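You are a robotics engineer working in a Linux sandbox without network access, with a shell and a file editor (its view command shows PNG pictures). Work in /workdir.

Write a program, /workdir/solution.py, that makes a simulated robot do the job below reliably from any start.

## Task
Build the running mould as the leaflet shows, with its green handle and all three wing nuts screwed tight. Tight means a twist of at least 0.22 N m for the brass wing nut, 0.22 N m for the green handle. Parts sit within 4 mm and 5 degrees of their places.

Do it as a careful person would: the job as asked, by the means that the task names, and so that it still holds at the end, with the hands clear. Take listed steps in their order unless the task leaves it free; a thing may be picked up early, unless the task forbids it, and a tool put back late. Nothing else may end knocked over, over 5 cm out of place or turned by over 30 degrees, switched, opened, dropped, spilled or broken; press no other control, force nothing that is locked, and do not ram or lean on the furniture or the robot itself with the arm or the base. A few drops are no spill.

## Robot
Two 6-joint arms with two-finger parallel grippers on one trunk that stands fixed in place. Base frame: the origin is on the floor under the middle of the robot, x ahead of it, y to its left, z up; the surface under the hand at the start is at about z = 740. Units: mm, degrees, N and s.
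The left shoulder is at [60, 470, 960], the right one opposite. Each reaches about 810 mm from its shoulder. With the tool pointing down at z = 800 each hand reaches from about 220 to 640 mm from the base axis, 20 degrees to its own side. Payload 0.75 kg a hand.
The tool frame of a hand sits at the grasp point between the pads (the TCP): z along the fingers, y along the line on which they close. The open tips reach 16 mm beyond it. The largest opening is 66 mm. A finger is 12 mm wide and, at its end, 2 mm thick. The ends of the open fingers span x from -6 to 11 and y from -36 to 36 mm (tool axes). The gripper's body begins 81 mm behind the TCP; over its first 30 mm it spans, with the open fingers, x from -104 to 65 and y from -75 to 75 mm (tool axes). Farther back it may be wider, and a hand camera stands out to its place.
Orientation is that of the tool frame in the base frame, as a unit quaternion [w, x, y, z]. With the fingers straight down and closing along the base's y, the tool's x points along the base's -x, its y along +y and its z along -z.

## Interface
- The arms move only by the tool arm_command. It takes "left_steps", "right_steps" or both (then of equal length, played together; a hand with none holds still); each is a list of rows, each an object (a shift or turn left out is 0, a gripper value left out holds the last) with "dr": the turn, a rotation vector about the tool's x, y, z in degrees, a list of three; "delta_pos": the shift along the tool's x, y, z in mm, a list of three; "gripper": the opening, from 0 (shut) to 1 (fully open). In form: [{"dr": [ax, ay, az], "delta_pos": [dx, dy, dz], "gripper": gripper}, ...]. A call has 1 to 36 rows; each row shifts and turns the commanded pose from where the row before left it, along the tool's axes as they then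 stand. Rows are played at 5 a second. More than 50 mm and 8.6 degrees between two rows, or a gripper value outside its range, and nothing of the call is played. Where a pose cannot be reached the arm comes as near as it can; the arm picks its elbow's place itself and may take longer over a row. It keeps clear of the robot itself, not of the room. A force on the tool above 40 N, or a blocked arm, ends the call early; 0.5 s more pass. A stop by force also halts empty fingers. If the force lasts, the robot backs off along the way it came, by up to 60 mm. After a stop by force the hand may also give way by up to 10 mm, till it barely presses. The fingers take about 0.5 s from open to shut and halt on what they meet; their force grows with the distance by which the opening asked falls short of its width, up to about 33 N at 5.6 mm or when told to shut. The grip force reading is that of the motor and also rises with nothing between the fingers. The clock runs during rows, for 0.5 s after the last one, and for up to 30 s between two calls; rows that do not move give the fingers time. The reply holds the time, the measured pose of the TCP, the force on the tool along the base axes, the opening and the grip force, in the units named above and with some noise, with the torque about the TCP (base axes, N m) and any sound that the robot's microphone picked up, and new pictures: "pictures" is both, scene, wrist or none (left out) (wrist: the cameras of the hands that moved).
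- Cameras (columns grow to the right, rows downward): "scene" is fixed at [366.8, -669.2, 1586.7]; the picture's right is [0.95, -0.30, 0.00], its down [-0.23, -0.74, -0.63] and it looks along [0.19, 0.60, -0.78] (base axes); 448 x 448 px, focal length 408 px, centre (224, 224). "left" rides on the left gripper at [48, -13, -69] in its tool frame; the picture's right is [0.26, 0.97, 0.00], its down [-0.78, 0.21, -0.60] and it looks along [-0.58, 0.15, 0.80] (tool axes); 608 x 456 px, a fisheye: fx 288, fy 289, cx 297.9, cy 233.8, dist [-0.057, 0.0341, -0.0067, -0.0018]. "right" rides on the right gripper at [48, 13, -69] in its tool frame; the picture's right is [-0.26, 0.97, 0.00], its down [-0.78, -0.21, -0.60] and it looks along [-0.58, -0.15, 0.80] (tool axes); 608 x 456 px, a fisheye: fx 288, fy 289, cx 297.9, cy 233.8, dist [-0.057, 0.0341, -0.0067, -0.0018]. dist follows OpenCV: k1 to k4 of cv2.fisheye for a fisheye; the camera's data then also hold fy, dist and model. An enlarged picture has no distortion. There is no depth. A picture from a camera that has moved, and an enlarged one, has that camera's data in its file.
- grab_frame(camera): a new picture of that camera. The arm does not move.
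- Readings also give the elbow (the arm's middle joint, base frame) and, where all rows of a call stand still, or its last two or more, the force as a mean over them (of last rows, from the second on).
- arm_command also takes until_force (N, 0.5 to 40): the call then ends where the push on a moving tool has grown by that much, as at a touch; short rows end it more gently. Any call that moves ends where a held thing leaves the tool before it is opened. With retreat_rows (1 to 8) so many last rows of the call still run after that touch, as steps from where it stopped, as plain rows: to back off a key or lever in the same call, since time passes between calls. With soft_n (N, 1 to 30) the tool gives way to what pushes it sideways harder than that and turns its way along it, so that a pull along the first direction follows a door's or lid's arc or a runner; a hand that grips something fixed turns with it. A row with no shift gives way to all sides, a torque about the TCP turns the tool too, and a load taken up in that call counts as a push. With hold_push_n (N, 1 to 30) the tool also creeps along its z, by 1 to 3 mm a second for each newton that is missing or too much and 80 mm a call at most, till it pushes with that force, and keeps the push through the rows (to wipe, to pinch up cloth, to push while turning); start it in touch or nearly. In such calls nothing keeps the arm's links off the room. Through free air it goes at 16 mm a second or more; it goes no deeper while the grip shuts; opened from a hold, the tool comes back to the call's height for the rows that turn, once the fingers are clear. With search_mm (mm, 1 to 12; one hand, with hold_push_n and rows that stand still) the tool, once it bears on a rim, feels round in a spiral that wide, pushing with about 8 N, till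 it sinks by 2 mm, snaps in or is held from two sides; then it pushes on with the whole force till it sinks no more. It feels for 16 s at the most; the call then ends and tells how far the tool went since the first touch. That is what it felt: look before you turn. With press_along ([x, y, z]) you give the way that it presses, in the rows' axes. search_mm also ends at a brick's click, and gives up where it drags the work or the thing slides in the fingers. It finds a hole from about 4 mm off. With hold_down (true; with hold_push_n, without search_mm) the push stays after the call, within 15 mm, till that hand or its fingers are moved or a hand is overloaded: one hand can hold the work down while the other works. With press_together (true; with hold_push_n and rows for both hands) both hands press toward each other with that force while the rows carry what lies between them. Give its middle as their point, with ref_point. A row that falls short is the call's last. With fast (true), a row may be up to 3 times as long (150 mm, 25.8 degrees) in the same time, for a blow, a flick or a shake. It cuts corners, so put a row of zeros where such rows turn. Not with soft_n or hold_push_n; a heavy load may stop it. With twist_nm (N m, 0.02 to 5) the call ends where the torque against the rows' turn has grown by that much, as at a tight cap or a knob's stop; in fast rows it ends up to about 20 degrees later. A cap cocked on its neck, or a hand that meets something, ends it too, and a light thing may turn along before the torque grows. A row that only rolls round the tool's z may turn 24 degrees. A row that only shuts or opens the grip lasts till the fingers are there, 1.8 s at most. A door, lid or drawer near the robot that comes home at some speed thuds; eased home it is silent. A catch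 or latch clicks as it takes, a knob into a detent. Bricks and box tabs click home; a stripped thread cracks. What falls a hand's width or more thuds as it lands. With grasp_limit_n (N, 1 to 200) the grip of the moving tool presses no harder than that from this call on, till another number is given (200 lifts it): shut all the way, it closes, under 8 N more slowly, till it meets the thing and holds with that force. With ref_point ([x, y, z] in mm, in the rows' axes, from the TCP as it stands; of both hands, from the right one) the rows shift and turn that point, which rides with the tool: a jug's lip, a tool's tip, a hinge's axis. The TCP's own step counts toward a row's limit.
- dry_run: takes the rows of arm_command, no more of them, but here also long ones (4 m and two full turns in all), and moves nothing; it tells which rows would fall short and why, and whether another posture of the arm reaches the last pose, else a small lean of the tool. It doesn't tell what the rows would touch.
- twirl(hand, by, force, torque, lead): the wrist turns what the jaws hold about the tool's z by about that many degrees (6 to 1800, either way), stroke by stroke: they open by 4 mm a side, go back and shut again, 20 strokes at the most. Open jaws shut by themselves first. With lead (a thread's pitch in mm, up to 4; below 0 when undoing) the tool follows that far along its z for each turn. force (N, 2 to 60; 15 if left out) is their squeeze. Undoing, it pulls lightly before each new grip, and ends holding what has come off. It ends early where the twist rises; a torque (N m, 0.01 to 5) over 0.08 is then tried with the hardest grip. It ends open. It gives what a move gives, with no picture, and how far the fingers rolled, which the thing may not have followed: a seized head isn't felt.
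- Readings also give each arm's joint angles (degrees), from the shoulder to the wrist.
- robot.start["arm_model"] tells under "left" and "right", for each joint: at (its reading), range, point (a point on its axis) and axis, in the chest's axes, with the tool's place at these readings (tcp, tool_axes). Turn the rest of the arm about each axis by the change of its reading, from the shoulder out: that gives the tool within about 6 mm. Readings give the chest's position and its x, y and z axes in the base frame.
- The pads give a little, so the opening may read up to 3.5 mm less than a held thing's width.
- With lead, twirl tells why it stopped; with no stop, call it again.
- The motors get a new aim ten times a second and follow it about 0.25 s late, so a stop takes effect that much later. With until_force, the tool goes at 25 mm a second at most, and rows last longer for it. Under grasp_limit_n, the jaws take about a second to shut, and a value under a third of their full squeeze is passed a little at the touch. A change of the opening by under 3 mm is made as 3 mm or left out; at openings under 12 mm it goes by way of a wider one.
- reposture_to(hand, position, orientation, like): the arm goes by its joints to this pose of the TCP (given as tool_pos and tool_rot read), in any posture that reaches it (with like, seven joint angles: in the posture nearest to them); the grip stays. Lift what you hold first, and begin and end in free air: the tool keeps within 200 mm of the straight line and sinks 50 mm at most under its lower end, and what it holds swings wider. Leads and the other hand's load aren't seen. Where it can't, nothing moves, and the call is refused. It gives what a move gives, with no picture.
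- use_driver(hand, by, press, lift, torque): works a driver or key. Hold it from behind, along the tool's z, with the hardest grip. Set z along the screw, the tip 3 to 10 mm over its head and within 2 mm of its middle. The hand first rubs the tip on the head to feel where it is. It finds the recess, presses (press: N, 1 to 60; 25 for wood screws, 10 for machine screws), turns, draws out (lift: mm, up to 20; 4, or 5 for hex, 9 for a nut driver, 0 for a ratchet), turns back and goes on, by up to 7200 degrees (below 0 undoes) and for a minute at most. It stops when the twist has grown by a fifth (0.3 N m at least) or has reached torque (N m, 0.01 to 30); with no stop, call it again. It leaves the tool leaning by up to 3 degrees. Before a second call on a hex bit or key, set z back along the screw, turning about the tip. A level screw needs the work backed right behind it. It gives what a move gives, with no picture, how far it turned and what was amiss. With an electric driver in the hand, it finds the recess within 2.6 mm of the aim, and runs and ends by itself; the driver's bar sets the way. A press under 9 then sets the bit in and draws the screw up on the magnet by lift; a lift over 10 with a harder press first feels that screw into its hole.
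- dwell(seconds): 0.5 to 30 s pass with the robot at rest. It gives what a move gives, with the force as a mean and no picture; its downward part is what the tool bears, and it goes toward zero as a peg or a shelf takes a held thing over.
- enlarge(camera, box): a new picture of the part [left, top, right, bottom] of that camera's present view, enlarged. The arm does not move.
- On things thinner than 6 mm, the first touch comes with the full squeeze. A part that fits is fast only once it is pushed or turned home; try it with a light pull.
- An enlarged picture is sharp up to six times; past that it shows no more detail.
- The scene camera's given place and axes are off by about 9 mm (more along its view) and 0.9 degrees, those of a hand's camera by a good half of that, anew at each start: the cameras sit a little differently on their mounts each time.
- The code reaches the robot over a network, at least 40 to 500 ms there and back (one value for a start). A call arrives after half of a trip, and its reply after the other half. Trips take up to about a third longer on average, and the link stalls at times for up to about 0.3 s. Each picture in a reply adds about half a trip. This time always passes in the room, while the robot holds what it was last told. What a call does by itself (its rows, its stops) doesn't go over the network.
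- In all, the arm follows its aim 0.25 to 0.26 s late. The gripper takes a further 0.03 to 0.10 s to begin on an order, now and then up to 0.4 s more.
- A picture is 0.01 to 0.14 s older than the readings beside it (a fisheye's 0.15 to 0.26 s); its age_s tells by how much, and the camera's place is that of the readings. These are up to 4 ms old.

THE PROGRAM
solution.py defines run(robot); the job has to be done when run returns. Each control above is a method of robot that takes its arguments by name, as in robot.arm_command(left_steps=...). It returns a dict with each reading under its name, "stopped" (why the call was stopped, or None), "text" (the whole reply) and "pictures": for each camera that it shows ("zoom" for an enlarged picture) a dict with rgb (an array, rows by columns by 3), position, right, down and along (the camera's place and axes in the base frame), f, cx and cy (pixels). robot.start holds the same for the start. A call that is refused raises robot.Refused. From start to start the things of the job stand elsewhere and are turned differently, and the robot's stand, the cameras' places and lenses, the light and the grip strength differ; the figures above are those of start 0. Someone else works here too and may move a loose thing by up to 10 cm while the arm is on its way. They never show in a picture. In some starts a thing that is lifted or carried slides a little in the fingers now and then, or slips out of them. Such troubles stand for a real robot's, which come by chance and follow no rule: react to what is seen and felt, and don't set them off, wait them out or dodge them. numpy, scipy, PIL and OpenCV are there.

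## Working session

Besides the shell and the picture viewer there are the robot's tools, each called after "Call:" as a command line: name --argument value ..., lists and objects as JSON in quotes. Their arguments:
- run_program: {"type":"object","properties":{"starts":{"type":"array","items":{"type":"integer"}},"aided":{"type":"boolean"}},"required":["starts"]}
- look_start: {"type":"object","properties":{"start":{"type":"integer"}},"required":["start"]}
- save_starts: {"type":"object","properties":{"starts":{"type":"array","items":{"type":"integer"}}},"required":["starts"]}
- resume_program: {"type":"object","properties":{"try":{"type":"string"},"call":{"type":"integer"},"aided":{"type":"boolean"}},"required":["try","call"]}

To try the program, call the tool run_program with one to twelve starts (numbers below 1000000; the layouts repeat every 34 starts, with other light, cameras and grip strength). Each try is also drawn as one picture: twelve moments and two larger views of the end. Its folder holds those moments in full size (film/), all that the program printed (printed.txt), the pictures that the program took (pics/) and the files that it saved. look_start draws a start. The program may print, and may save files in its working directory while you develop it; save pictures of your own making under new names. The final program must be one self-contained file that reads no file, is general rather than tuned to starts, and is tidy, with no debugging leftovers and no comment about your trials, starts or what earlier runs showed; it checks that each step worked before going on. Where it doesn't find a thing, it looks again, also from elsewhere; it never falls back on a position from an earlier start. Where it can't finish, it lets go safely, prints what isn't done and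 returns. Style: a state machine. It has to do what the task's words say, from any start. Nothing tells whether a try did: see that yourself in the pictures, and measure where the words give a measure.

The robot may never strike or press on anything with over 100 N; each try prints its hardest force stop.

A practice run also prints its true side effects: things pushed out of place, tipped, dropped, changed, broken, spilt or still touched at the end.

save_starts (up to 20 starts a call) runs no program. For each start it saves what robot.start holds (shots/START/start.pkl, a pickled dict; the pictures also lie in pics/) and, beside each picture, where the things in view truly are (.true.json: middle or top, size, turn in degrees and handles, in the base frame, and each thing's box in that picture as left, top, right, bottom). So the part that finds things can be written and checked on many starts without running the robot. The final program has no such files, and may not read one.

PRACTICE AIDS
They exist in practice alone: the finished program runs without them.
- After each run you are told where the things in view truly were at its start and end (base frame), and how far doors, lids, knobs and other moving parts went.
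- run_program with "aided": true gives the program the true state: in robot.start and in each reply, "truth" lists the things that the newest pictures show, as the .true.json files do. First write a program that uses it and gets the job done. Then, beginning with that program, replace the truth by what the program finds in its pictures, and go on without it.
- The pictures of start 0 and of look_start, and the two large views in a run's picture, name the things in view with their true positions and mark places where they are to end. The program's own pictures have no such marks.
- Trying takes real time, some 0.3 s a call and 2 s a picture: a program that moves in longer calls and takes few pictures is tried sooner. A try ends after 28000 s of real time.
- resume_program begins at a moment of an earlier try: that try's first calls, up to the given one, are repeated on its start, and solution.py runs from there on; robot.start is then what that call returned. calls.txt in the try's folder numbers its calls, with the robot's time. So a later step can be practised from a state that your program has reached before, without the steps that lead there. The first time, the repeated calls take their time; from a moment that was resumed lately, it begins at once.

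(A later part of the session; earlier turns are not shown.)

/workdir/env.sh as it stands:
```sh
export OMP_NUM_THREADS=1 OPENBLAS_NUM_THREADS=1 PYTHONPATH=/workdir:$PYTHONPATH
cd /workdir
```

```bash
. /workdir/env.sh; cd /workdir; cat src/p7_planning.py
```

```text
# ---------------------------------------------------------------- grasps and the order of moves

class Grasp:
    """The tool's pose in a part's frame. Only a final grasp can put the part in its place."""

    def __init__(self, contact, approach, closing, depth, width, final, cost):
        self.T = frame(approach, closing, contact) @ pose(None, [-PAD_X, 0, depth - TIP])
        self.width, self.final, self.cost = width, final, cost
        self.opening = min(width + 17, OPEN)

    def at(self, T):
        grasp = copy.copy(self)
        grasp.T = T
        return grasp


def fan(contact, approach, closing, depth, width, tilts, final=False, cost=0.0):
    """Grasps at one place, tilted about the line on which the fingers close, either way round."""
    return [Grasp(contact, rmat(tilt * closing) @ approach, way * closing, depth, width, final, cost + abs(tilt) / 200)
            for tilt in tilts for way in (1, -1)]


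def on_axis(height, depth, width):
    """Grasps from above with the part's axis on that of the wrist."""
    return [Grasp([0, way * PAD_X, height], -Z, way * X, depth, width, True, 0) for way in (1, -1)]


TILTS = (0, -15, 15, -30, 30, -45, 45, -57, 57)
GRASPS = dict(
    slipper=fan([4, 0, 10], -Z, Y, 5, 50, TILTS, True) + fan([19, 0, 29], -Z, Y, 7, 44, TILTS, True, 0.2),
    stock=fan([0, 10, 58], -Z, X, 12, 18, TILTS[:5], True) + fan([0, 55, 58], -Z, X, 12, 18, TILTS)
    + [g for side in (-X, X) for g in fan([0, 83, 52.5], side, Z, 5, 35, (0, -30, 30), cost=0.5)],
    brace=fan([0, 0, 8], -Z, Y, 4.5, 24, TILTS[:5], True) + fan([0, 0, 8.5], -Z, Y, 4, 24, TILTS[5:], True)
    + [g for x in (-55, 55) for g in fan([x, 0, 8], -Z, Y, 4.2, 24, (0, -25, 25, -45, 45), cost=0.7)]
    + [g for side in (-Y, Y) for g in fan([30, 0, 5.8], side, Z, 7, 11.6, (0, -30, 30), cost=0.5)],
    nut=on_axis(15, 9, 41) + fan([0, 0, 14.6], -Z, X, 3.6, 41, (-45, 45, -135, 135))
    + fan([0, 0, 14.6], -Z, X, 4.5, 41, (-65, 65, -90, 90, -115, 115)) + fan([0, 0, 14.6], -Z, X, 3, 41, (-35, 35, -145, 145), cost=0.3)
    + fan([0, 1, 5], -Y, Z, 3, 11, TILTS[:5], cost=1)
    + [g for side in (-1, 1) for g in fan([13.5 * side, 0, 10.5], -Y, unit([side, 0, -1]), 4, 10, (38 * side, 48 * side), cost=1.5)],
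    handle=on_axis(32, 9, 36) + fan([0, 0, 32], -Z, X, 8, 36, (-22, 22, -38, 38, -52, 52, -77, 77, -105, 105, -125, 125))
    + fan([0, 0, 22], -Y, Z, 5, 44, TILTS, cost=0.7)
    + [g for side in (-1, 1) for g in fan([0, 0, 32], -Y, unit([side, 0, 0.5]), 6, 39, (-35 * side, -42 * side, 42 * side, 55 * side), cost=1.5)],
    template=[g for y in (60, 82, 104) for g in fan([0, y, 64], -Z, X, 6, 23, TILTS, True, abs(y - 82) / 100)]
    + [g for y, z in ((63, 50.8), (82, 52), (101, 50.8)) for g in fan([10.5, y, z], -X, Z, 7.5, 41, (0, -20, 20, -40, 40))]
    + [g for y in (55, 82, 109) for g in fan([-10.5, y, 64], X, Z, 9, 16, (0, -20, 20, -40, 40), cost=abs(y - 82) / 100)]
    + [g for y in (60, 104) for g in fan([0, y, 62], Z, X, 5, 23, (0, -20, 20, -40, 40))])


@functools.cache
def crowding(name, grasp):
    """A cost for how near the part comes to the hand's camera."""
    room = SHAPES[name].distance(apply(grasp.T, [[48, 0, -69]]))[0]
    return 3 * ramp(room, 65, 20) ** 2 if room > 15 else np.inf


def dislike(rig, body, grasp):
    """What speaks against a grasp wherever the part lies."""
    return grasp.cost + crowding(body.name, grasp) + 2 * rig.failures[body, grasp]


def way_in(T):
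    """The direction in which open fingers come down on a part without touching it."""
    return unit(T[..., :3, 1] * T[..., 2:3, 1] - Z)


def backed(T, by, aloft=False):
    """The tool so far back on its way to a part that lies on the bench or is held aloft."""
    return shifted(T, -by * np.where(np.asarray(aloft)[..., None], T[..., :3, 2], way_in(T)))


RISE = 45.0
COMFORT = np.array([30, 9, 30, 50, 30, 45])


def leeway(q):
    return np.minimum(q - LIMITS[:, 0], LIMITS[:, 1] - q)


def strain(arm, tools, aloft=False, fine=False):
    """How awkward it is for the arm to come down to these tool poses; inf where it cannot. Fine work needs a bent elbow."""
    q, above = arm.postures(tools), arm.postures(backed(tools, RISE, aloft))
    cost = (ramp(leeway(q), COMFORT, 0) ** 2).sum(-1) + (np.abs(q - above).max(-1) / 40) ** 2 + (q[..., 3] / 170) ** 2
    cost = cost + fine * (np.maximum(65 - q[..., 2], 0) / 18) ** 2
    return np.where(np.isfinite(cost) & (leeway(q) > 1.5).all(-1), cost, np.inf)


def grasp_strain(arm, grasp, poses, aloft=False, fine=False):
    """The strain of a grasp on a part at these poses; inf where the fingers would meet the bench."""
    tools, cost = poses @ grasp.T, np.full(len(poses), np.inf)
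    aloft, fine = np.broadcast_arrays(aloft, fine, cost)[:2]
    heights = (tools[:, 2, :3] @ hand_shape(round(grasp.opening)).corners.T).min(1) + tools[:, 2, 3] - BENCH
    usable = (heights > 0.3) & (aloft | (np.abs(tools[:, 2, 1]) < 0.75))
    cost[usable] = strain(arm, tools[usable], aloft[usable], fine[usable])
    return cost


def tightness(arm, T, opening, bodies, ghosts=(), aloft=False, part=None):
    """A cost for how near the hand comes to things on its way to a pose; inf if it is too near, or meets the part it is after."""
    least = FAR
    for back in (0, 20, RISE):
        tool = backed(T, back, aloft)
        q, hand = arm.postures(tool), arm.hand(tool, opening)
        if np.isnan(q).any() or part and separation(hand, part) < 1.5:
            return np.inf
        least = min(least, room(arm, q, [hand], bodies) - back / 10,
                    *(min(separation(hand, ghost), limb_gap(arm.limbs(q), ghost)) - 18 for ghost in ghosts))
    return 2 * ramp(least, 10, 1) ** 2 if least > 1 else np.inf


def aliases(body):
    """The poses that a part has as well; a round part's x axis is made level."""
    if body.name != 'handle':
        return np.array([body.T, body.T @ pose(rx(180), [0, 0, 11.6])][:2 if body.name == 'brace' else 1])
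    axis = body.T[:3, 2]
    if abs(axis[2]) > 0.9:
        return np.array([body.T @ pose(rz(yaw)) for yaw in range(0, 180, 15)])
    return frame(axis, Z, body.T[:3, 3])[None]


def picking_cost(rig, body, others):
    """The cost of the easiest grasp on a part as it lies among others."""
    poses, best = aliases(body), np.inf
    options = [(cost + dislike(rig, body, grasp), arm, T, grasp) for arm in rig.arms for grasp in GRASPS[body.name]
               for cost, T in zip(grasp_strain(arm, grasp, poses), poses)]
    for cost, arm, T, grasp in sorted(options, key=lambda option: option[0]):
        if cost < best:
            best = min(best, cost + tightness(arm, T @ grasp.T, grasp.opening, others, part=body.at(T)))
    return best


GRID = 5.0
GRID_SIZE = ((WORK_AREA[1] - WORK_AREA[0]) / GRID).astype(int) + 40


def cells(points):
    return np.clip(np.rint((points[..., :2] - WORK_AREA[0]) / GRID).astype(np.int32) + 20, 0, GRID_SIZE - 1)


def look_up(table):
    return lambda points: table[tuple(np.moveaxis(cells(points), -1, 0))]


def heights(solids):
    """A map of the bench with the tops of these convex solids."""
    table = np.zeros(GRID_SIZE, np.float32)
    for corners in sorted(solids, key=lambda corners: corners[:, 2].max()):
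        cv2.fillConvexPoly(table, cv2.convexHull(cells(corners)[:, ::-1].copy()), corners[:, 2].max())
    return table


def skyline(bodies, ghosts):
    """A function of places on the bench: how high a hand has to stay there."""
    tables = [cv2.dilate(heights([apply(body.T, hull) for body in group for hull in body.shape.hulls]), disc(size)) + margin
              for group, size, margin in ((bodies, 3, 3), (ghosts, 9, 20))]
    return look_up(np.maximum(*tables))


def free_room(bench, bodies):
    """Functions of places on the bench: how far from its rim, and how far from these bodies."""
    masks = heights([bench.corners]) > 0, heights([apply(body.T, body.shape.corners) for body in bodies]) == 0
    return [look_up(GRID * np.minimum(cv2.distanceTransform(mask.astype(np.uint8), cv2.DIST_L2, 5), 100)) for mask in masks]


def spread(poses, points):
    """These points at each of these poses."""
    return points @ poses[:, :3, :3].transpose(0, 2, 1) + poses[:, None, :3, 3]


def lying_about(shape, turns, step):
    """Poses all over the near part of the bench."""
    places = np.mgrid[220:640:step, -560:561:step, :1].reshape(3, -1).T
    return np.vstack([shifted(np.repeat(resting(shape, R, np.zeros(2))[None], len(places), 0), places) for R in turns])


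STABLE = dict(slipper=[np.eye(3)], stock=[np.eye(3)], brace=[np.eye(3)], nut=[np.eye(3), rx(90)],
              handle=[np.eye(3), rx(77)], template=[ry(90), ry(-69)])


def set_downs(rig, body, lies):
    """Poses in which a part may be put down in one of these lies, and a cost for the lack of room there."""
    poses = lying_about(body.shape, [rz(yaw) @ R for R in lies for yaw in range(0, 360, 30)], 40)
    rim, things = free_room(rig.bench, rig.others(body) + rig.reserved + [TRUNK])
    points = spread(poses, probes(body.name)[1][:30])
    rim, things = rim(points).min(1), things(points).min(1)
    cost = 1.5 * ramp(things, 100, 10) ** 2 + ramp(rim, 50, 10) ** 2 + norm(poses[:, :2, 3] - body.centre[:2]) / 700
    return poses[(rim > 15) & (things > 15)], cost[(rim > 15) & (things > 15)]


@functools.cache
def meeting_poses(name):
    """Poses in the air between the arms, where one hand may take a part from the other."""
    turns = Rotation.random(900, rng=0).as_matrix()
    places = np.random.default_rng(0).uniform([300, -50, BENCH + 170], [460, 50, BENCH + 240], (len(turns), 3))
    return np.array([pose(R, p - R @ SHAPES[name].centre) for R, p in zip(turns, places)])


@functools.cache
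def clash(giving, taking):
    """A cost for how close two hands come with these grasps on one part."""
    if not taking.final:
        return np.inf
    giver, taker = (Body('', hand_shape(round(g.opening)), g.T) for g in (giving, taking))
    least = min(separation(giver.at(shifted(giver.T, -a * giver.T[:3, 2])), taker.at(shifted(taker.T, -b * taker.T[:3, 2])))
                for a, b in ((0, 0), (20, 0), (0, 20)))
    return 2 * ramp(least, 25, 6) ** 2 if least > 6 else np.inf


START, GOAL, DOWN, AIR = range(4)
OVERHEAD = dict(slipper=45 * Z, stock=86 * Z, template=90 * Z + 40 * X, brace=56 * Z, nut=35 * Z, handle=35 * Z)
PASSING = dict(template=2, brace=2, stock=2, nut=6)
DEAD_END = 20.0
Step = collections.namedtuple('Step', 'arm kind T grasp')


class Plan:
    """The cheapest chain of grasps, set-downs and handovers that takes a part to one of its goals.

    Each step is an arm with a grasp on the part at a pose. Collisions are checked only along the
    cheapest chain, and then the search is repeated, till a chain holds. Ghosts are what will stand
    on the bench when the part is needed, and some parts will be gone by then. A plan that puts the
    part aside is carried out before that, and ends at its first set-down.
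    """

    def __init__(self, rig, body, goals, goal_costs=0.0, ghosts=(), aside=False, gone=()):
        self.rig, self.body, self.ghosts, self.aside, self.gone = rig, body, ghosts, aside, gone
        self.holder = next((k for k, arm in enumerate(rig.arms) if arm.load is body), None)
        self.grasps = GRASPS[body.name] + [arm.grasp for arm in rig.arms if arm.load is body]
        downs, down_costs = set_downs(rig, body, STABLE[body.name])
        groups = [aliases(body), np.array(goals), downs,
                  meeting_poses(body.name)[:None if body.name in PASSING else 0]]
        self.poses, self.kind = np.vstack(groups), np.repeat(range(4), [len(group) for group in groups])
        self.extra = np.zeros(len(self.poses))
        self.extra[self.kind == GOAL], self.extra[self.kind == DOWN] = goal_costs, down_costs
        self.cost = np.empty((2, len(self.poses), len(self.grasps)), np.float32)
        goal, overhead = self.kind == GOAL, groups[GOAL] @ pose(None, OVERHEAD[body.name])
        for (k, arm), (index, grasp) in itertools.product(enumerate(rig.arms), enumerate(self.grasps)):
            cost = grasp_strain(arm, grasp, self.poses, self.kind == AIR, goal & (body.name != 'slipper'))
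            cost[goal] += np.where(grasp.final & (leeway(arm.postures(overhead @ grasp.T)) > 3).all(1), 0, np.inf)
            self.cost[k, :, index] = cost + (dislike(rig, body, grasp) if grasp in GRASPS[body.name] else 0)
        self.prune()
        self.checked = set()
        self.total, self.steps = self.search()

    def prune(self):
        """Rules out the set-downs at which the hand would plainly be among other things."""
        roof = skyline(self.rig.others(self.body, *self.gone) + [TRUNK], self.ghosts)
        for index, grasp in enumerate(self.grasps):
            nodes = np.flatnonzero((self.kind == DOWN) & np.isfinite(self.cost[..., index]).any(0))
            points = spread(self.poses[nodes] @ grasp.T, hand_shape(round(grasp.opening)).skin[::20])
            self.cost[:, nodes[(points[..., 2] < roof(points)).any(1)], index] = np.inf

    def cheapest(self):
        """The cheapest chain as far as is known: its cost, and the arm, pose and grasp of each step, as numbers."""
        count, cost = len(GRASPS[self.body.name]), self.cost
        ends, air = np.flatnonzero((self.kind == GOAL) | (self.kind == DOWN)), np.flatnonzero(self.kind == AIR)
        passing = np.full((2, len(self.grasps), count), np.inf)
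        for (k, given), taken in itertools.product(np.argwhere(np.isfinite(cost[:, air]).any(1)), range(count)):
            passing[k, given, taken] = PASSING[self.body.name] + clash(self.grasps[given], self.grasps[taken])
            if np.isfinite(passing[k, given, taken]):
                passing[k, given, taken] += (cost[k, air, given] + cost[1 - k, air, taken]).min()
        lying = np.where(self.kind == GOAL, self.extra, np.inf)
        for last in [False] * 3 + [True]:
            if last and self.aside:
                lying = np.where(self.kind == DOWN, np.minimum(lying, self.extra + DEAD_END), np.inf)
            putting = (cost[:, ends] + lying[ends, None]).min(1)
            once = np.minimum(putting, (passing + putting[::-1, None, :count]).min(2))
            holding = np.minimum(putting, (passing + once[::-1, None, :count]).min(2))
            taking = self.extra + 2 + (cost + holding[:, None])[..., :count].min((0, 2))
            lying = np.where(self.kind == START if last else self.kind != GOAL, taking, lying)

        def take(node):
            k, index = np.unravel_index((cost[:, node] + holding)[:, :count].argmin(), (2, count))
            return k, node, index

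        if self.holder is None:
            chain = [take(lying[self.kind == START].argmin())]
            total = lying[chain[0][1]]
        else:
            chain, total = [(self.holder, 0, count)], holding[self.holder, count]
        while np.isfinite(total) and len(chain) < 12:
            k, _, index = chain[-1]
            if holding[k, index] < putting[k, index]:
                taken = (passing[k, index] + once[1 - k, :count]).argmin()
                node = air[(cost[k, air, index] + cost[1 - k, air, taken]).argmin()]
                chain += [(k, node, index), (1 - k, node, taken)]
                continue
            node = ends[(cost[k, ends, index] + lying[ends]).argmin()]
            chain.append((k, node, index))
            if self.kind[node] == GOAL or self.aside:
                return total, chain[self.holder is not None:]
            chain.append(take(node))
        return np.inf, []

    def tightness(self, k, node, index):
        grasp, kind = self.grasps[index], self.kind[node]
        if self.ghosts and kind == GOAL:
            return 0.0
        return tightness(self.rig.arms[k], self.poses[node] @ grasp.T, grasp.opening, self.rig.others(self.body, *self.gone),
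                         self.ghosts if kind == DOWN or not self.aside else (), kind == AIR,
                         self.body.at(self.poses[node]) if grasp in GRASPS[self.body.name] else None)

    def search(self):
        """The cost and the steps of the cheapest chain that holds; no steps if there is none."""
        for _ in range(150):
            (total, chain), before = self.cheapest(), self.cost.copy()
            first = self.holder is None and not self.checked
            starts = [tuple(step) for step in np.argwhere(np.isfinite(self.cost[:, self.kind == START]))] if first else []
            for step in set(chain + starts) - self.checked:
                self.cost[step] += self.tightness(*step)
                self.checked.add(step)
            for given, taken in zip(chain, chain[1:]):
                if self.kind[given[1]] == AIR == self.kind[taken[1]] and not self.can_meet(given, taken):
                    self.cost[:, given[1]] = np.inf
            if all(self.cost[step] < before[step] + 0.1 for step in chain):
                return total, [Step(self.rig.arms[k], self.kind[node], self.poses[node], self.grasps[index]) for k, node, index in chain]
        return np.inf, []

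    def can_meet(self, *steps):
        (giver, p), (taker, q) = ((self.rig.arms[k], self.rig.arms[k].postures(self.poses[node] @ self.grasps[index].T))
                                  for k, node, index in steps)
        return min(norm(giver.limbs(p)[:, None] - taker.limbs(q)).min() - 2 * LIMB, limb_gap(giver.limbs(p), taker.hand(taker.tool(q))),
                   limb_gap(taker.limbs(q), giver.hand(giver.tool(p)))) > 30


def touches(spots, tilts):
    """Tool poses, leaning at random between these tilts, in which shut fingertips touch one of the spots from above."""
    random = np.random.default_rng(0)
    while True:
        T = pose(rz(random.uniform(0, 360)) @ ry(180 - random.uniform(*tilts)) @ rz(random.uniform(0, 360))) @ pose(None, [-PAD_X, 0, -TIP])
        corners = hand_shape(0).corners
        yield shifted(T, spots[random.integers(len(spots))] - apply(T, corners[corners[:, 2] == TIP])[:, 2].min() * Z)


FACES = dict(slipper=[[-60, 0, 17.6], [60, 0, 17.6]], stock=[[-9, 55, 50], [9, 55, 50]], brace=[[0, 0, 0], [0, 0, 11.6], [0, 12, 6]],
             template=[[11.5, 83, 50], [9.5, 83, 43], [0, 75, 70], [0, 75, 72]], nut=[[0, 7, 4.6]])


def best_slide(rig, body):
    """The arm, the pose of its fingertips on a part, and the shift by which they slide it to where a hand can take it."""
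    if body.name not in FACES:
        return None
    others, shifts, shares = rig.others(body), [], np.linspace(0, 1, 7)
    apart = np.array([separation(body, other) for other in others])
    for by in np.vstack([circle(length, 16) for length in (50, 80, 120, 160)]):
        way = [body.at(shifted(body.T, share * by)) for share in shares[1:]]
        clear = all((np.array([separation(twin, other) for other in others]) > np.minimum(apart + 0.2 * share * norm(by) - 1, 18)).all()
                    for twin, share in zip(way, shares[1:]))
        if clear and rig.bench.distance(apply(way[-1].T, body.shape.corners) + Z).max() < -10:
            barred = ramp(min((separation(way[-1], ghost) for ghost in rig.reserved), default=FAR), FAR, 20)
            shifts.append((picking_cost(rig, way[-1], others) + 2 * barred + norm(by) / 150, by))
    spots = apply(body.T, FACES[body.name])
    tools = np.array(list(itertools.islice(touches(spots[spots[:, 2].argmax()][None], (0, 60)), 600)))
    for cost, by in sorted((shift for shift in shifts if np.isfinite(shift[0])), key=lambda shift: shift[0])[:8]:
        options = [(cost, arm, T) for arm in rig.arms
                   for cost, T in zip(sum(strain(arm, shifted(tools, share * by), fine=True) for share in (0, 0.5, 1)), tools)]
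        for cost, arm, T in sorted((option for option in options if np.isfinite(option[0])), key=lambda option: option[0])[:80]:
            if separation(arm.hand(shifted(T, 8 * Z), 0), body) > 3 and all(
                    tightness(arm, shifted(T, share * by), 0, others) < 0.5 for share in shares[::2]):
                return arm, T, by
    return None


# ---------------------------------------------------------------- where the parts belong

State = enum.Enum('State', 'SURVEY PREPARE SLIPPER STOCK TEMPLATE HANDLE LOW_BRACE HIGH_BRACE LOW_NUT HIGH_NUT STOCK_NUT '
                           'CHECK RECOVER GIVE_UP DONE')
Place = collections.namedtuple('Place', 'part stud seats')
Stud = collections.namedtuple('Stud', 'part top')
STUDS = dict(centre=Stud('slipper', [*CENTRE_STUD, 78.9]), low=Stud('slipper', [*LOW_STUD, 90.8]),
             high=Stud('slipper', [*HIGH_STUD, 102.8]), stock=Stud('stock', [*(STOCK_STUD - CENTRE_STUD), 102.7]))


def seats(spot, z, yaws=(0,)):
    return np.array([pose(rz(yaw), [*spot, z]) for yaw in yaws])


def brace_seats(post, stud, z):
    return seats((post + stud)[:2] / 2, z, azimuth(stud - post) + np.array([0, 180]))


ANY_WAY = range(0, 360, 30)
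PLACES = {
    State.SLIPPER: Place('slipper', None, seats((0, 0), 0)),
    State.STOCK: Place('stock', 'centre', seats(CENTRE_STUD, 0)),
    State.TEMPLATE: Place('template', 'centre', seats(CENTRE_STUD, 0)),
    State.HANDLE: Place('handle', 'centre', seats(CENTRE_STUD, 72, ANY_WAY)),
    State.LOW_BRACE: Place('brace', 'low', brace_seats(LOW_STUD, STOCK_STUD, 71.8)),
    State.HIGH_BRACE: Place('brace', 'high', brace_seats(HIGH_STUD, STOCK_STUD, 83.8)),
    State.LOW_NUT: Place('nut', 'low', seats(LOW_STUD, 83.6, ANY_WAY)),
    State.HIGH_NUT: Place('nut', 'high', seats(HIGH_STUD, 95.6, ANY_WAY)),
    State.STOCK_NUT: Place('nut', 'stock', seats(STOCK_STUD, 95.6, ANY_WAY))}
SCREWS = ('handle', 'nut')
ELBOW_ROOM = 24.0


def ghosts(site, before=None):
    """The mould as it will stand on a site before this step, or in the end."""
    return [Body(place.part, SHAPES[place.part], site @ place.seats[0])
            for state, place in PLACES.items() if before is None or state.value < before.value]


@functools.cache
def props(state):
    """Tool poses, in the slipper's frame, in which shut fingertips hold the mould down while a hand turns this screw."""
    mould = ghosts(np.eye(4), State(state.value + 1))
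    turning = Shape().lathe(0, 0, [(45, 0), (65, 75)]).lathe(0, 0, [(100, 85), (100, 400)]).done(20)
    mould.append(Body('', turning, shifted(mould[-1].T, 15 * Z * (state is State.HANDLE))))
    if state is State.HANDLE:
        spots = [[x, y, top] for x, top in ((-118.5, 71.8), (118.5, 83.8)) for y in (-11, 11)]
    else:
        spots = [[x, y, 17.6] for x in (-64, 64) for y in (-10, 10)] + [[0, -35, 70], [0, 75, 72]]
        spots += [apply(body.T, [x, 0, 11.6]) for body in mould if body.name == 'brace' for x in (-50, 0, 50)]

    def clear(T):
        hands = [Body('', hand_shape(0), backed(shifted(T, rise * Z), back, True)) for rise, back in ((6, 0), (12, 25), (12, RISE))]
        return all(separation(hand, body) > 5 and apply(hand.T, hand.shape.corners)[:, 2].min() > 15 for hand in hands for body in mould)

    return np.array(list(itertools.islice(filter(clear, touches(spots, (15, 58))), 300)))


def upright_strain(arm, places):
    """The strain of standing straight above these places with the wrist's roll in mid range."""
    outward = unit((places - arm.shoulder) * [1, 1, 0])
    tools = np.zeros((len(places), 4, 4))
    tools[:, :3], tools[:, 3, 3] = np.stack([-outward, np.cross(Z, outward), 0 * outward - Z, places], 2), 1
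    return strain(arm, tools, fine=True)


def screwing_strain(rig, sites, state, held):
    """How awkward it is on each site for one arm to turn a screw, and for the other to hold the mould if it is to be held."""
    screws, costs = spread(sites, PLACES[state].seats[:1, :3, 3] + (37 if state is State.HANDLE else 22) * Z)[:, 0], []
    for arm in rig.arms:
        costs.append(2 * upright_strain(arm, screws))
        able = np.isfinite(costs[-1])
        if held and able.any():
            costs[-1][able] += np.min([strain(rig.other(arm), sites[able] @ T, True) for T in props(state)[:150]], 0)
    return np.minimum(*costs)


def sites(rig, slipper):
    """Unlike poses for the slipper at which the arms can build the mould, and their rough costs; the best first."""
    poses = np.vstack([[slipper.T], lying_about(slipper.shape, [rz(yaw) for yaw in range(0, 360, 10)], 20)])
    cost = np.r_[0, 2 + norm(poses[1:, :2, 3] - slipper.T[:2, 3]) / 700]
    base = np.mgrid[-130:131:20, -25:26:50, :1].reshape(3, -1).T
    outline = np.vstack([base, np.mgrid[-9:10:18, -46:176:17, :1].reshape(3, -1).T])
    rim, fixtures = (f(spread(poses, outline)).min(1) for f in free_room(rig.bench, [b for b in rig.bodies if b.name not in GRASPS]))
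    cost = cost + np.where((rim > 10) & (fixtures > 35), 2 * ramp(rim, 35, 10) ** 2 + 3 * ramp(fixtures, 110, 35) ** 2, np.inf)
    poses, cost = poses[np.isfinite(cost)], cost[np.isfinite(cost)]
    for body in rig.others(slipper):
        if body.name in GRASPS:
            apart = free_room(rig.bench, [body])[1](spread(poses, base if body.name == 'stock' else outline)).min(1)
            cost = cost + np.where(apart < ELBOW_ROOM + GRID, 5 if body.name == 'template' else 3, 1.5 * ramp(apart, 90, ELBOW_ROOM) ** 2)
    screws = [state for state, place in PLACES.items() if place.part in SCREWS]
    bound = cost + sum(screwing_strain(rig, poses, state, False) for state in screws)
    best = np.argsort(bound)[:min(3000, np.isfinite(bound).sum())]
    poses, cost = poses[best], cost[best] + sum(screwing_strain(rig, poses[best], state, True) for state in screws)
    for name in ('stock', 'template', 'brace'):
        for place, body in zip([place for place in PLACES.values() if place.part == name], rig.named(name)):
            handed = name == 'template' and body.T[2, 2] < 0.8
            cost = cost + np.min([strain(arm, poses @ place.seats[0] @ grasp.T, fine=True) + dislike(rig, body, grasp)
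                                  + (2 + 2 * handed) * ((arm.side * body.T[1, 3] > 0) != handed)
                                  for arm in rig.arms for grasp in GRASPS[name] if grasp.final], 0)
    best = []
    for index in np.argsort(cost)[:np.isfinite(cost).sum()]:
        if len(best) < 12 and all((np.array(gap(poses[index], poses[other])) > (45, 25)).any() for other in best):
            best.append(index)
    return poses[best], cost[best]
```

```bash
. /workdir/env.sh; cd /workdir; cat src/p8_handling.py
```

```text
# ---------------------------------------------------------------- handling the parts

SEEN = 0.36
NEAR = 14.0
DRAG = 8.0


class Stuck(Setback):
    """No hand can get at a part."""

    def __init__(self, body):
        super().__init__(f'there is no free way to move the {body.name}')
        self.body = body


def levelled(T, z):
    return pose(rz(azimuth(T[:3, 0])), [T[0, 3], T[1, 3], z])


def best_fit(views, body, known, starts, loose, reaches=(8, 4, 2)):
    """Fits the body from each of these poses, leaves it at the best and returns its score."""
    twins = [body.at(T) for T in starts]
    scores = [refine(views, twin, known, reaches, loose) for twin in twins]
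    best = int(np.argmax(np.array(scores) + 0.01 * (np.arange(len(scores)) == 0)))
    body.T = twins[best].T
    return scores[best]


class Handler(Rig):
    """Looks for the parts, picks them up, passes them on and puts them down."""

    def glance(self, arm):
        """A picture from the arm at rest; it also tells how the load sits in the fingers."""
        self.play(arm, [arm.aim])
        view = self.view(arm)
        if arm.load:
            self.inspect(arm, view)
        return view

    def inspect(self, arm, view):
        body, tool = arm.load, arm.tool(view.q)
        if arm.width < 0.5 * arm.grasp.width:
            raise self.dropped(arm)
        loose, known = slack([3, 1, 3], [2, 6, 2], tool[:3, :3], tool[:3, 3] - body.centre), self.others(body)
        seeming, slides = shifted(arm.hold, arm.illusion), [pose(None, by * X) for by in (0, -3, 3)]
        score = best_fit([view], body, known, [tool @ slide @ seeming for slide in slides], loose)
        if score < 0.85 * arm.sureness:
            slides = [pose(ry(tip), x * X + z * Z) for tip, x, z in itertools.product((0, -9, 9), (0, -6, 6), (0, -4, 4))]
            score = best_fit([view], body, known, [body.T] + [tool @ slide @ seeming for slide in slides], loose)
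        trace(self, 'inspect', body.name, f'{score:.2f}', difference(inv(tool) @ body.T, seeming), arm.width, arm.illusion)
        arm.hold, arm.sureness = shifted(inv(tool) @ body.T, -arm.illusion), score
        arm.grasp, body.T = arm.grasp.at(inv(arm.hold)), tool @ arm.hold

    def confirm(self, view, body):
        """Fits a part that lies on the bench to a new picture."""
        before, known = body.T, self.others(body)
        score = refine([view], body, known)
        if score < 0.55:
            shifts = [shifted(before, by) for by in circle(4, 6)] + [shifted(before, by) for by in circle(9, 10)]
            score = best_fit([view], body, known, [body.T] + shifts, None)
        trace(self, 'confirm', body.name, f'{score:.2f}', difference(body.T, before))
        if score < SEEN:
            body.T = before
            raise Lost(body, 'is not where it was')

    def vantage(self, arm, body, distance, taken=()):
        """A posture from which the arm's camera sees a body well, and not as these views do."""
        cameras = []
        for bearing, height, roll in itertools.product(range(0, 360, 30), (45, 60, 80), range(0, 360, 30)):
            back = rz(bearing) @ ry(-height) @ X
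            if all(angle_between(back, view.centre - body.centre) > 30 for view in taken):
                cameras.append(frame(-back, rz(roll) @ X, body.centre + distance * back) @ pose(rx(-12)))
        cameras = np.array(cameras)
        tools = cameras @ inv(arm.eye())
        postures = arm.postures(tools)
        cost = strain(arm, tools) + np.nan_to_num(np.abs(postures - arm.q) @ [1, 1, 1, 0.5, 0.5, 0.3]) / 150
        points, found = apply(body.T, probes(body.name)[0][:40]), []
        for index in np.argsort(cost)[:min(40, np.isfinite(cost).sum())]:
            if self.clearance(arm, postures[index]) > 25:
                seen = View(arm.picture, cameras[index], [arm.hand(tools[index], whole=False)]).sees(points, self.others(body)).mean()
                found.append((cost[index] + 4 * (1 - seen), postures[index]))
        return min(found, key=lambda f: f[0], default=(np.inf, None))

    def look_round(self, body, count, distance):
        """Pictures of a body's place from several sides, taken by empty hands."""
        views = []
        for _ in range(count):
            options = [(*self.vantage(arm, body, distance, views), arm) for arm in self.arms if not arm.load]
            cost, goal, arm = min(options, key=lambda option: option[0], default=(np.inf, None, None))
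            if np.isfinite(cost):
                self.go(arm, goal)
                views.append(self.glance(arm))
        return views

    def review(self, views, bodies):
        """Fits these bodies to new views, and searches them for those that are not where they were; returns the missing."""
        doubts, missing = {}, []
        for body in bodies:
            twin, known = body.at(body.T), self.others(body)
            near = nearest_views(views, twin, known, 6) if body.base is None else []
            score = refine(near, twin, known) if near else 1.0
            body.T = twin.T if score > SEEN else body.T
            if score < 0.55:
                doubts[body] = score
        for body, score in list(doubts.items()):
            known = self.others(*doubts, *(other for other in self.bodies if other.base is body))
            found = find(views, body.name, LEAFLET_AREA if body.name == 'leaflet' else WORK_AREA, self.bench, known)
            trace(self, 'doubt', body.name, score, *[x for f in found for x in (f.score, difference(f.T, body.T))])
            if found and found[0].score > score:
                body.T = found[0].T
            elif score < SEEN:
                missing.append(body)
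            del doubts[body]
        return missing

    def park(self, arm):
        self.go(arm, PARK)

    def reach(self, arm, T):
        """Takes the tool to a pose by a free way; the other arm makes room."""
        self.park(self.other(arm))
        self.go(arm, self.posture(arm, T))

    def place(self, arm, T, within=1.2, speed=60.0):
        self.line(arm, T, speed)
        return self.settle(arm, T, within, 3)

    def withdraw(self, arm, T):
        """Takes the tool straight away to a pose, or upwards as best it can."""
        if np.isfinite(arm.postures(T)).all():
            self.line(arm, T)
        else:
            self.follow(arm, [arm.raised(arm.q, RISE)], 0.2)

    def back_off(self, arm):
        """Takes a hand away from what it is near: a load upwards, empty fingers by the freest way."""
        def freedom(way):
            postures = arm.postures(np.array([shifted(arm.tool(), by * way) for by in (8, 20, 35)]))
            return sum(self.clearance(arm, q) if np.isfinite(q).all() else -FAR for q in postures)

        if arm.push:
            arm.push = 0.0
            self.line(arm, shifted(arm.tool(), 12 * Z), 20)
        for _ in range(3):
            if self.clearance(arm, arm.q) < 15:
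                way = Z if arm.load else max((Z, -way_in(arm.tool()), -arm.tool()[:3, 2]), key=freedom)
                self.withdraw(arm, shifted(arm.tool(), 35 * way))

    def lean(self, arm, force):
        """Bears down with this force on what the hand touches or grips."""
        way, aims = bool(force) * np.clip((self.posture(arm, shifted(arm.tool(), -8 * Z)) - arm.q) / 0.2, -1, 1), []
        for arm.push in np.linspace(arm.push, force, 5):
            aims.append(arm.aim_for(arm.q, way))
        self.play(arm, aims + aims[-1:])

    def press(self, arm, T, force):
        """Brings shut fingertips down on what they touch at T, and keeps them pressed on it."""
        self.place(arm, shifted(T, 10 * Z), 2.5)
        self.line(arm, shifted(T, -Z), 20)
        self.lean(arm, force)
        trace(self, 'pressing', difference(arm.tool(), T)[:3], angle_between(T[:3, 2], -Z))
        if arm.tool()[2, 3] < T[2, 3] - 4:
            raise Setback('the fingertips have missed what they were to press on')

    def take(self, arm, body, grasp):
        """Closes the fingers on a part that they stand round."""
        self.grip(arm, 0)
        if not -6 < arm.width - grasp.width < 4:
            width = arm.width
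            self.grip(arm, grasp.opening)
            raise Lost(body, f'was not gripped as meant: the fingers closed to {width:.0f} mm')
        seen, meant = inv(arm.tool()) @ body.T, inv(grasp.T)
        tip = rvec(seen[:3, :3] @ meant[:3, :3].T)[1]
        slide = apply(seen @ grasp.T, np.zeros(3)) * [1, 0, 1]
        arm.load, arm.hold, arm.sureness, arm.illusion = body, pose(ry(tip), slide) @ meant, 0.55, np.zeros(3)
        arm.grasp = grasp.at(inv(arm.hold))

    def gauge(self, arm):
        """Learns how far the camera misjudges a narrow load, while that still stands where it is known to be."""
        known = arm.hold
        self.glance(arm)
        arm.illusion = (arm.hold @ inv(known))[:3, 3] * [1, 0, 1]
        arm.hold = shifted(arm.hold, -arm.illusion)

    def pick(self, arm, body, grasp):
        self.grip(arm, grasp.opening)
        self.reach(arm, backed(body.T @ grasp.T, RISE))
        self.confirm(self.glance(arm), body)
        self.place(arm, backed(body.T @ grasp.T, NEAR))
        self.confirm(self.glance(arm), body)
        self.failures[body, grasp] += 1
        self.line(arm, body.T @ grasp.T, 30)
        if self.settle(arm, body.T @ grasp.T, 0.8, 3) > 4:
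            raise Lost(body, 'could not be reached: the fingers met something')
        self.take(arm, body, grasp)
        self.failures[body, grasp] -= 1
        if body.name == 'stock':
            self.gauge(arm)
        self.withdraw(arm, shifted(arm.tool(), RISE * Z))
        self.glance(arm)

    def let_go(self, arm, aloft=False):
        self.grip(arm, arm.grasp.opening)
        arm.load = None
        self.withdraw(arm, backed(arm.tool(), RISE, aloft))

    def put(self, arm, T):
        body = arm.load
        self.reach(arm, shifted(T, RISE * Z) @ inv(arm.hold))
        self.glance(arm)
        self.place(arm, shifted(T, 6 * Z) @ inv(arm.hold))
        self.line(arm, shifted(T, -Z) @ inv(arm.hold), 15)
        self.let_go(arm)
        body.T = T
        self.confirm(self.glance(arm), body)

    def unload(self, arm, anyhow):
        """Puts a load down where it can be taken again; if need be, lets go of it as it is held, just above the bench."""
        body = arm.load
        steps = Plan(self, body, [body.T], np.inf, aside=True).steps
        if len(steps) == 1:
            return self.put(arm, steps[0].T)
        poses, costs = set_downs(self, body, [body.T[:3, :3]])
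        tools = poses @ inv(arm.hold)
        tools = shifted(tools, max(0, 3 - lowest(arm.hand(tools[0], arm.grasp.opening))) * Z)
        for T in tools[np.argsort(costs + strain(arm, tools))[:300 * anyhow]]:
            if tightness(arm, T, arm.grasp.opening, self.others(body)) < 1:
                return self.put(arm, T @ arm.hold)

    def hand_over(self, giver, T, taker, grasp):
        body, views = giver.load, []
        self.reach(giver, T @ inv(giver.hold))
        self.glance(giver)
        self.grip(taker, grasp.opening)
        self.go(taker, self.posture(taker, backed(body.T @ grasp.T, RISE, True)))
        for back, slides in ((RISE, itertools.product((0, -6, 6), (0, -5, 5, -10, 10))), (NEAR, [(0, 0)])):
            self.place(taker, backed(body.T @ grasp.T, back, True))
            views.append(self.glance(taker))
            before, starts = body.T, [giver.tool() @ shifted(giver.hold, [x, 0, z]) for x, z in slides]
            score = best_fit(views, body, self.others(body), starts, slack(3, 4))
            trace(self, 'taker sees', score, difference(inv(giver.tool()) @ body.T, giver.hold))
            giver.hold = inv(giver.tool()) @ (body.T if score > SEEN else before)
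        self.failures[body, grasp] += 1
        self.place(taker, body.T @ grasp.T, 1.0, 30)
        self.take(taker, body, grasp)
        self.failures[body, grasp] -= 1
        self.let_go(giver, True)
        self.glance(taker)

    def slide(self, body):
        """Lays shut fingertips on a part that no grasp gets at, and slides it along the bench."""
        way = best_slide(self, body)
        if not way:
            raise Stuck(body)
        (arm, T, by), before = way, body.centre
        trace(self, 'slide', body.name, arm.name, by, angle_between(T[:3, 2], -Z))
        self.reach(arm, shifted(T, RISE * Z))
        self.confirm(self.glance(arm), body)
        self.grip(arm, 0)
        self.failures[body] += 1
        self.press(arm, shifted(T, body.centre - before), DRAG)
        self.line(arm, shifted(arm.tool(), by), 40)
        trace(self, 'slid', difference(arm.tool(), shifted(T, by))[:3])
        body.T = shifted(body.T, by)
        self.back_off(arm)
        self.grip(arm, OPEN)
        if self.review(self.look_round(body, 2, 200 + body.shape.radius), [body]) or (body.centre - before) @ unit(by) < 15:
            raise Lost(body, 'has not slid as meant')

    def bring(self, body, goals, costs=0.0, ghosts=(), aside=False):
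        """Moves a part till a hand holds it ready for the last step of its plan; returns that step."""
        for _ in range(10):
            steps = Plan(self, body, goals, costs, ghosts, aside).steps
            trace(self, body.name, show(steps))
            if not steps and any(arm.load is body for arm in self.arms):
                raise Stuck(body)
            if not steps:
                self.slide(body)
                continue
            step = steps[0]
            if len(steps) == 1:
                return step
            if step.kind == START:
                body.T = step.T
                self.pick(step.arm, body, step.grasp)
            elif step.kind == DOWN:
                self.put(step.arm, step.T)
            else:
                self.hand_over(step.arm, step.T, steps[1].arm, steps[1].grasp)
        raise Setback(f'the {body.name} does not get to its place')
```

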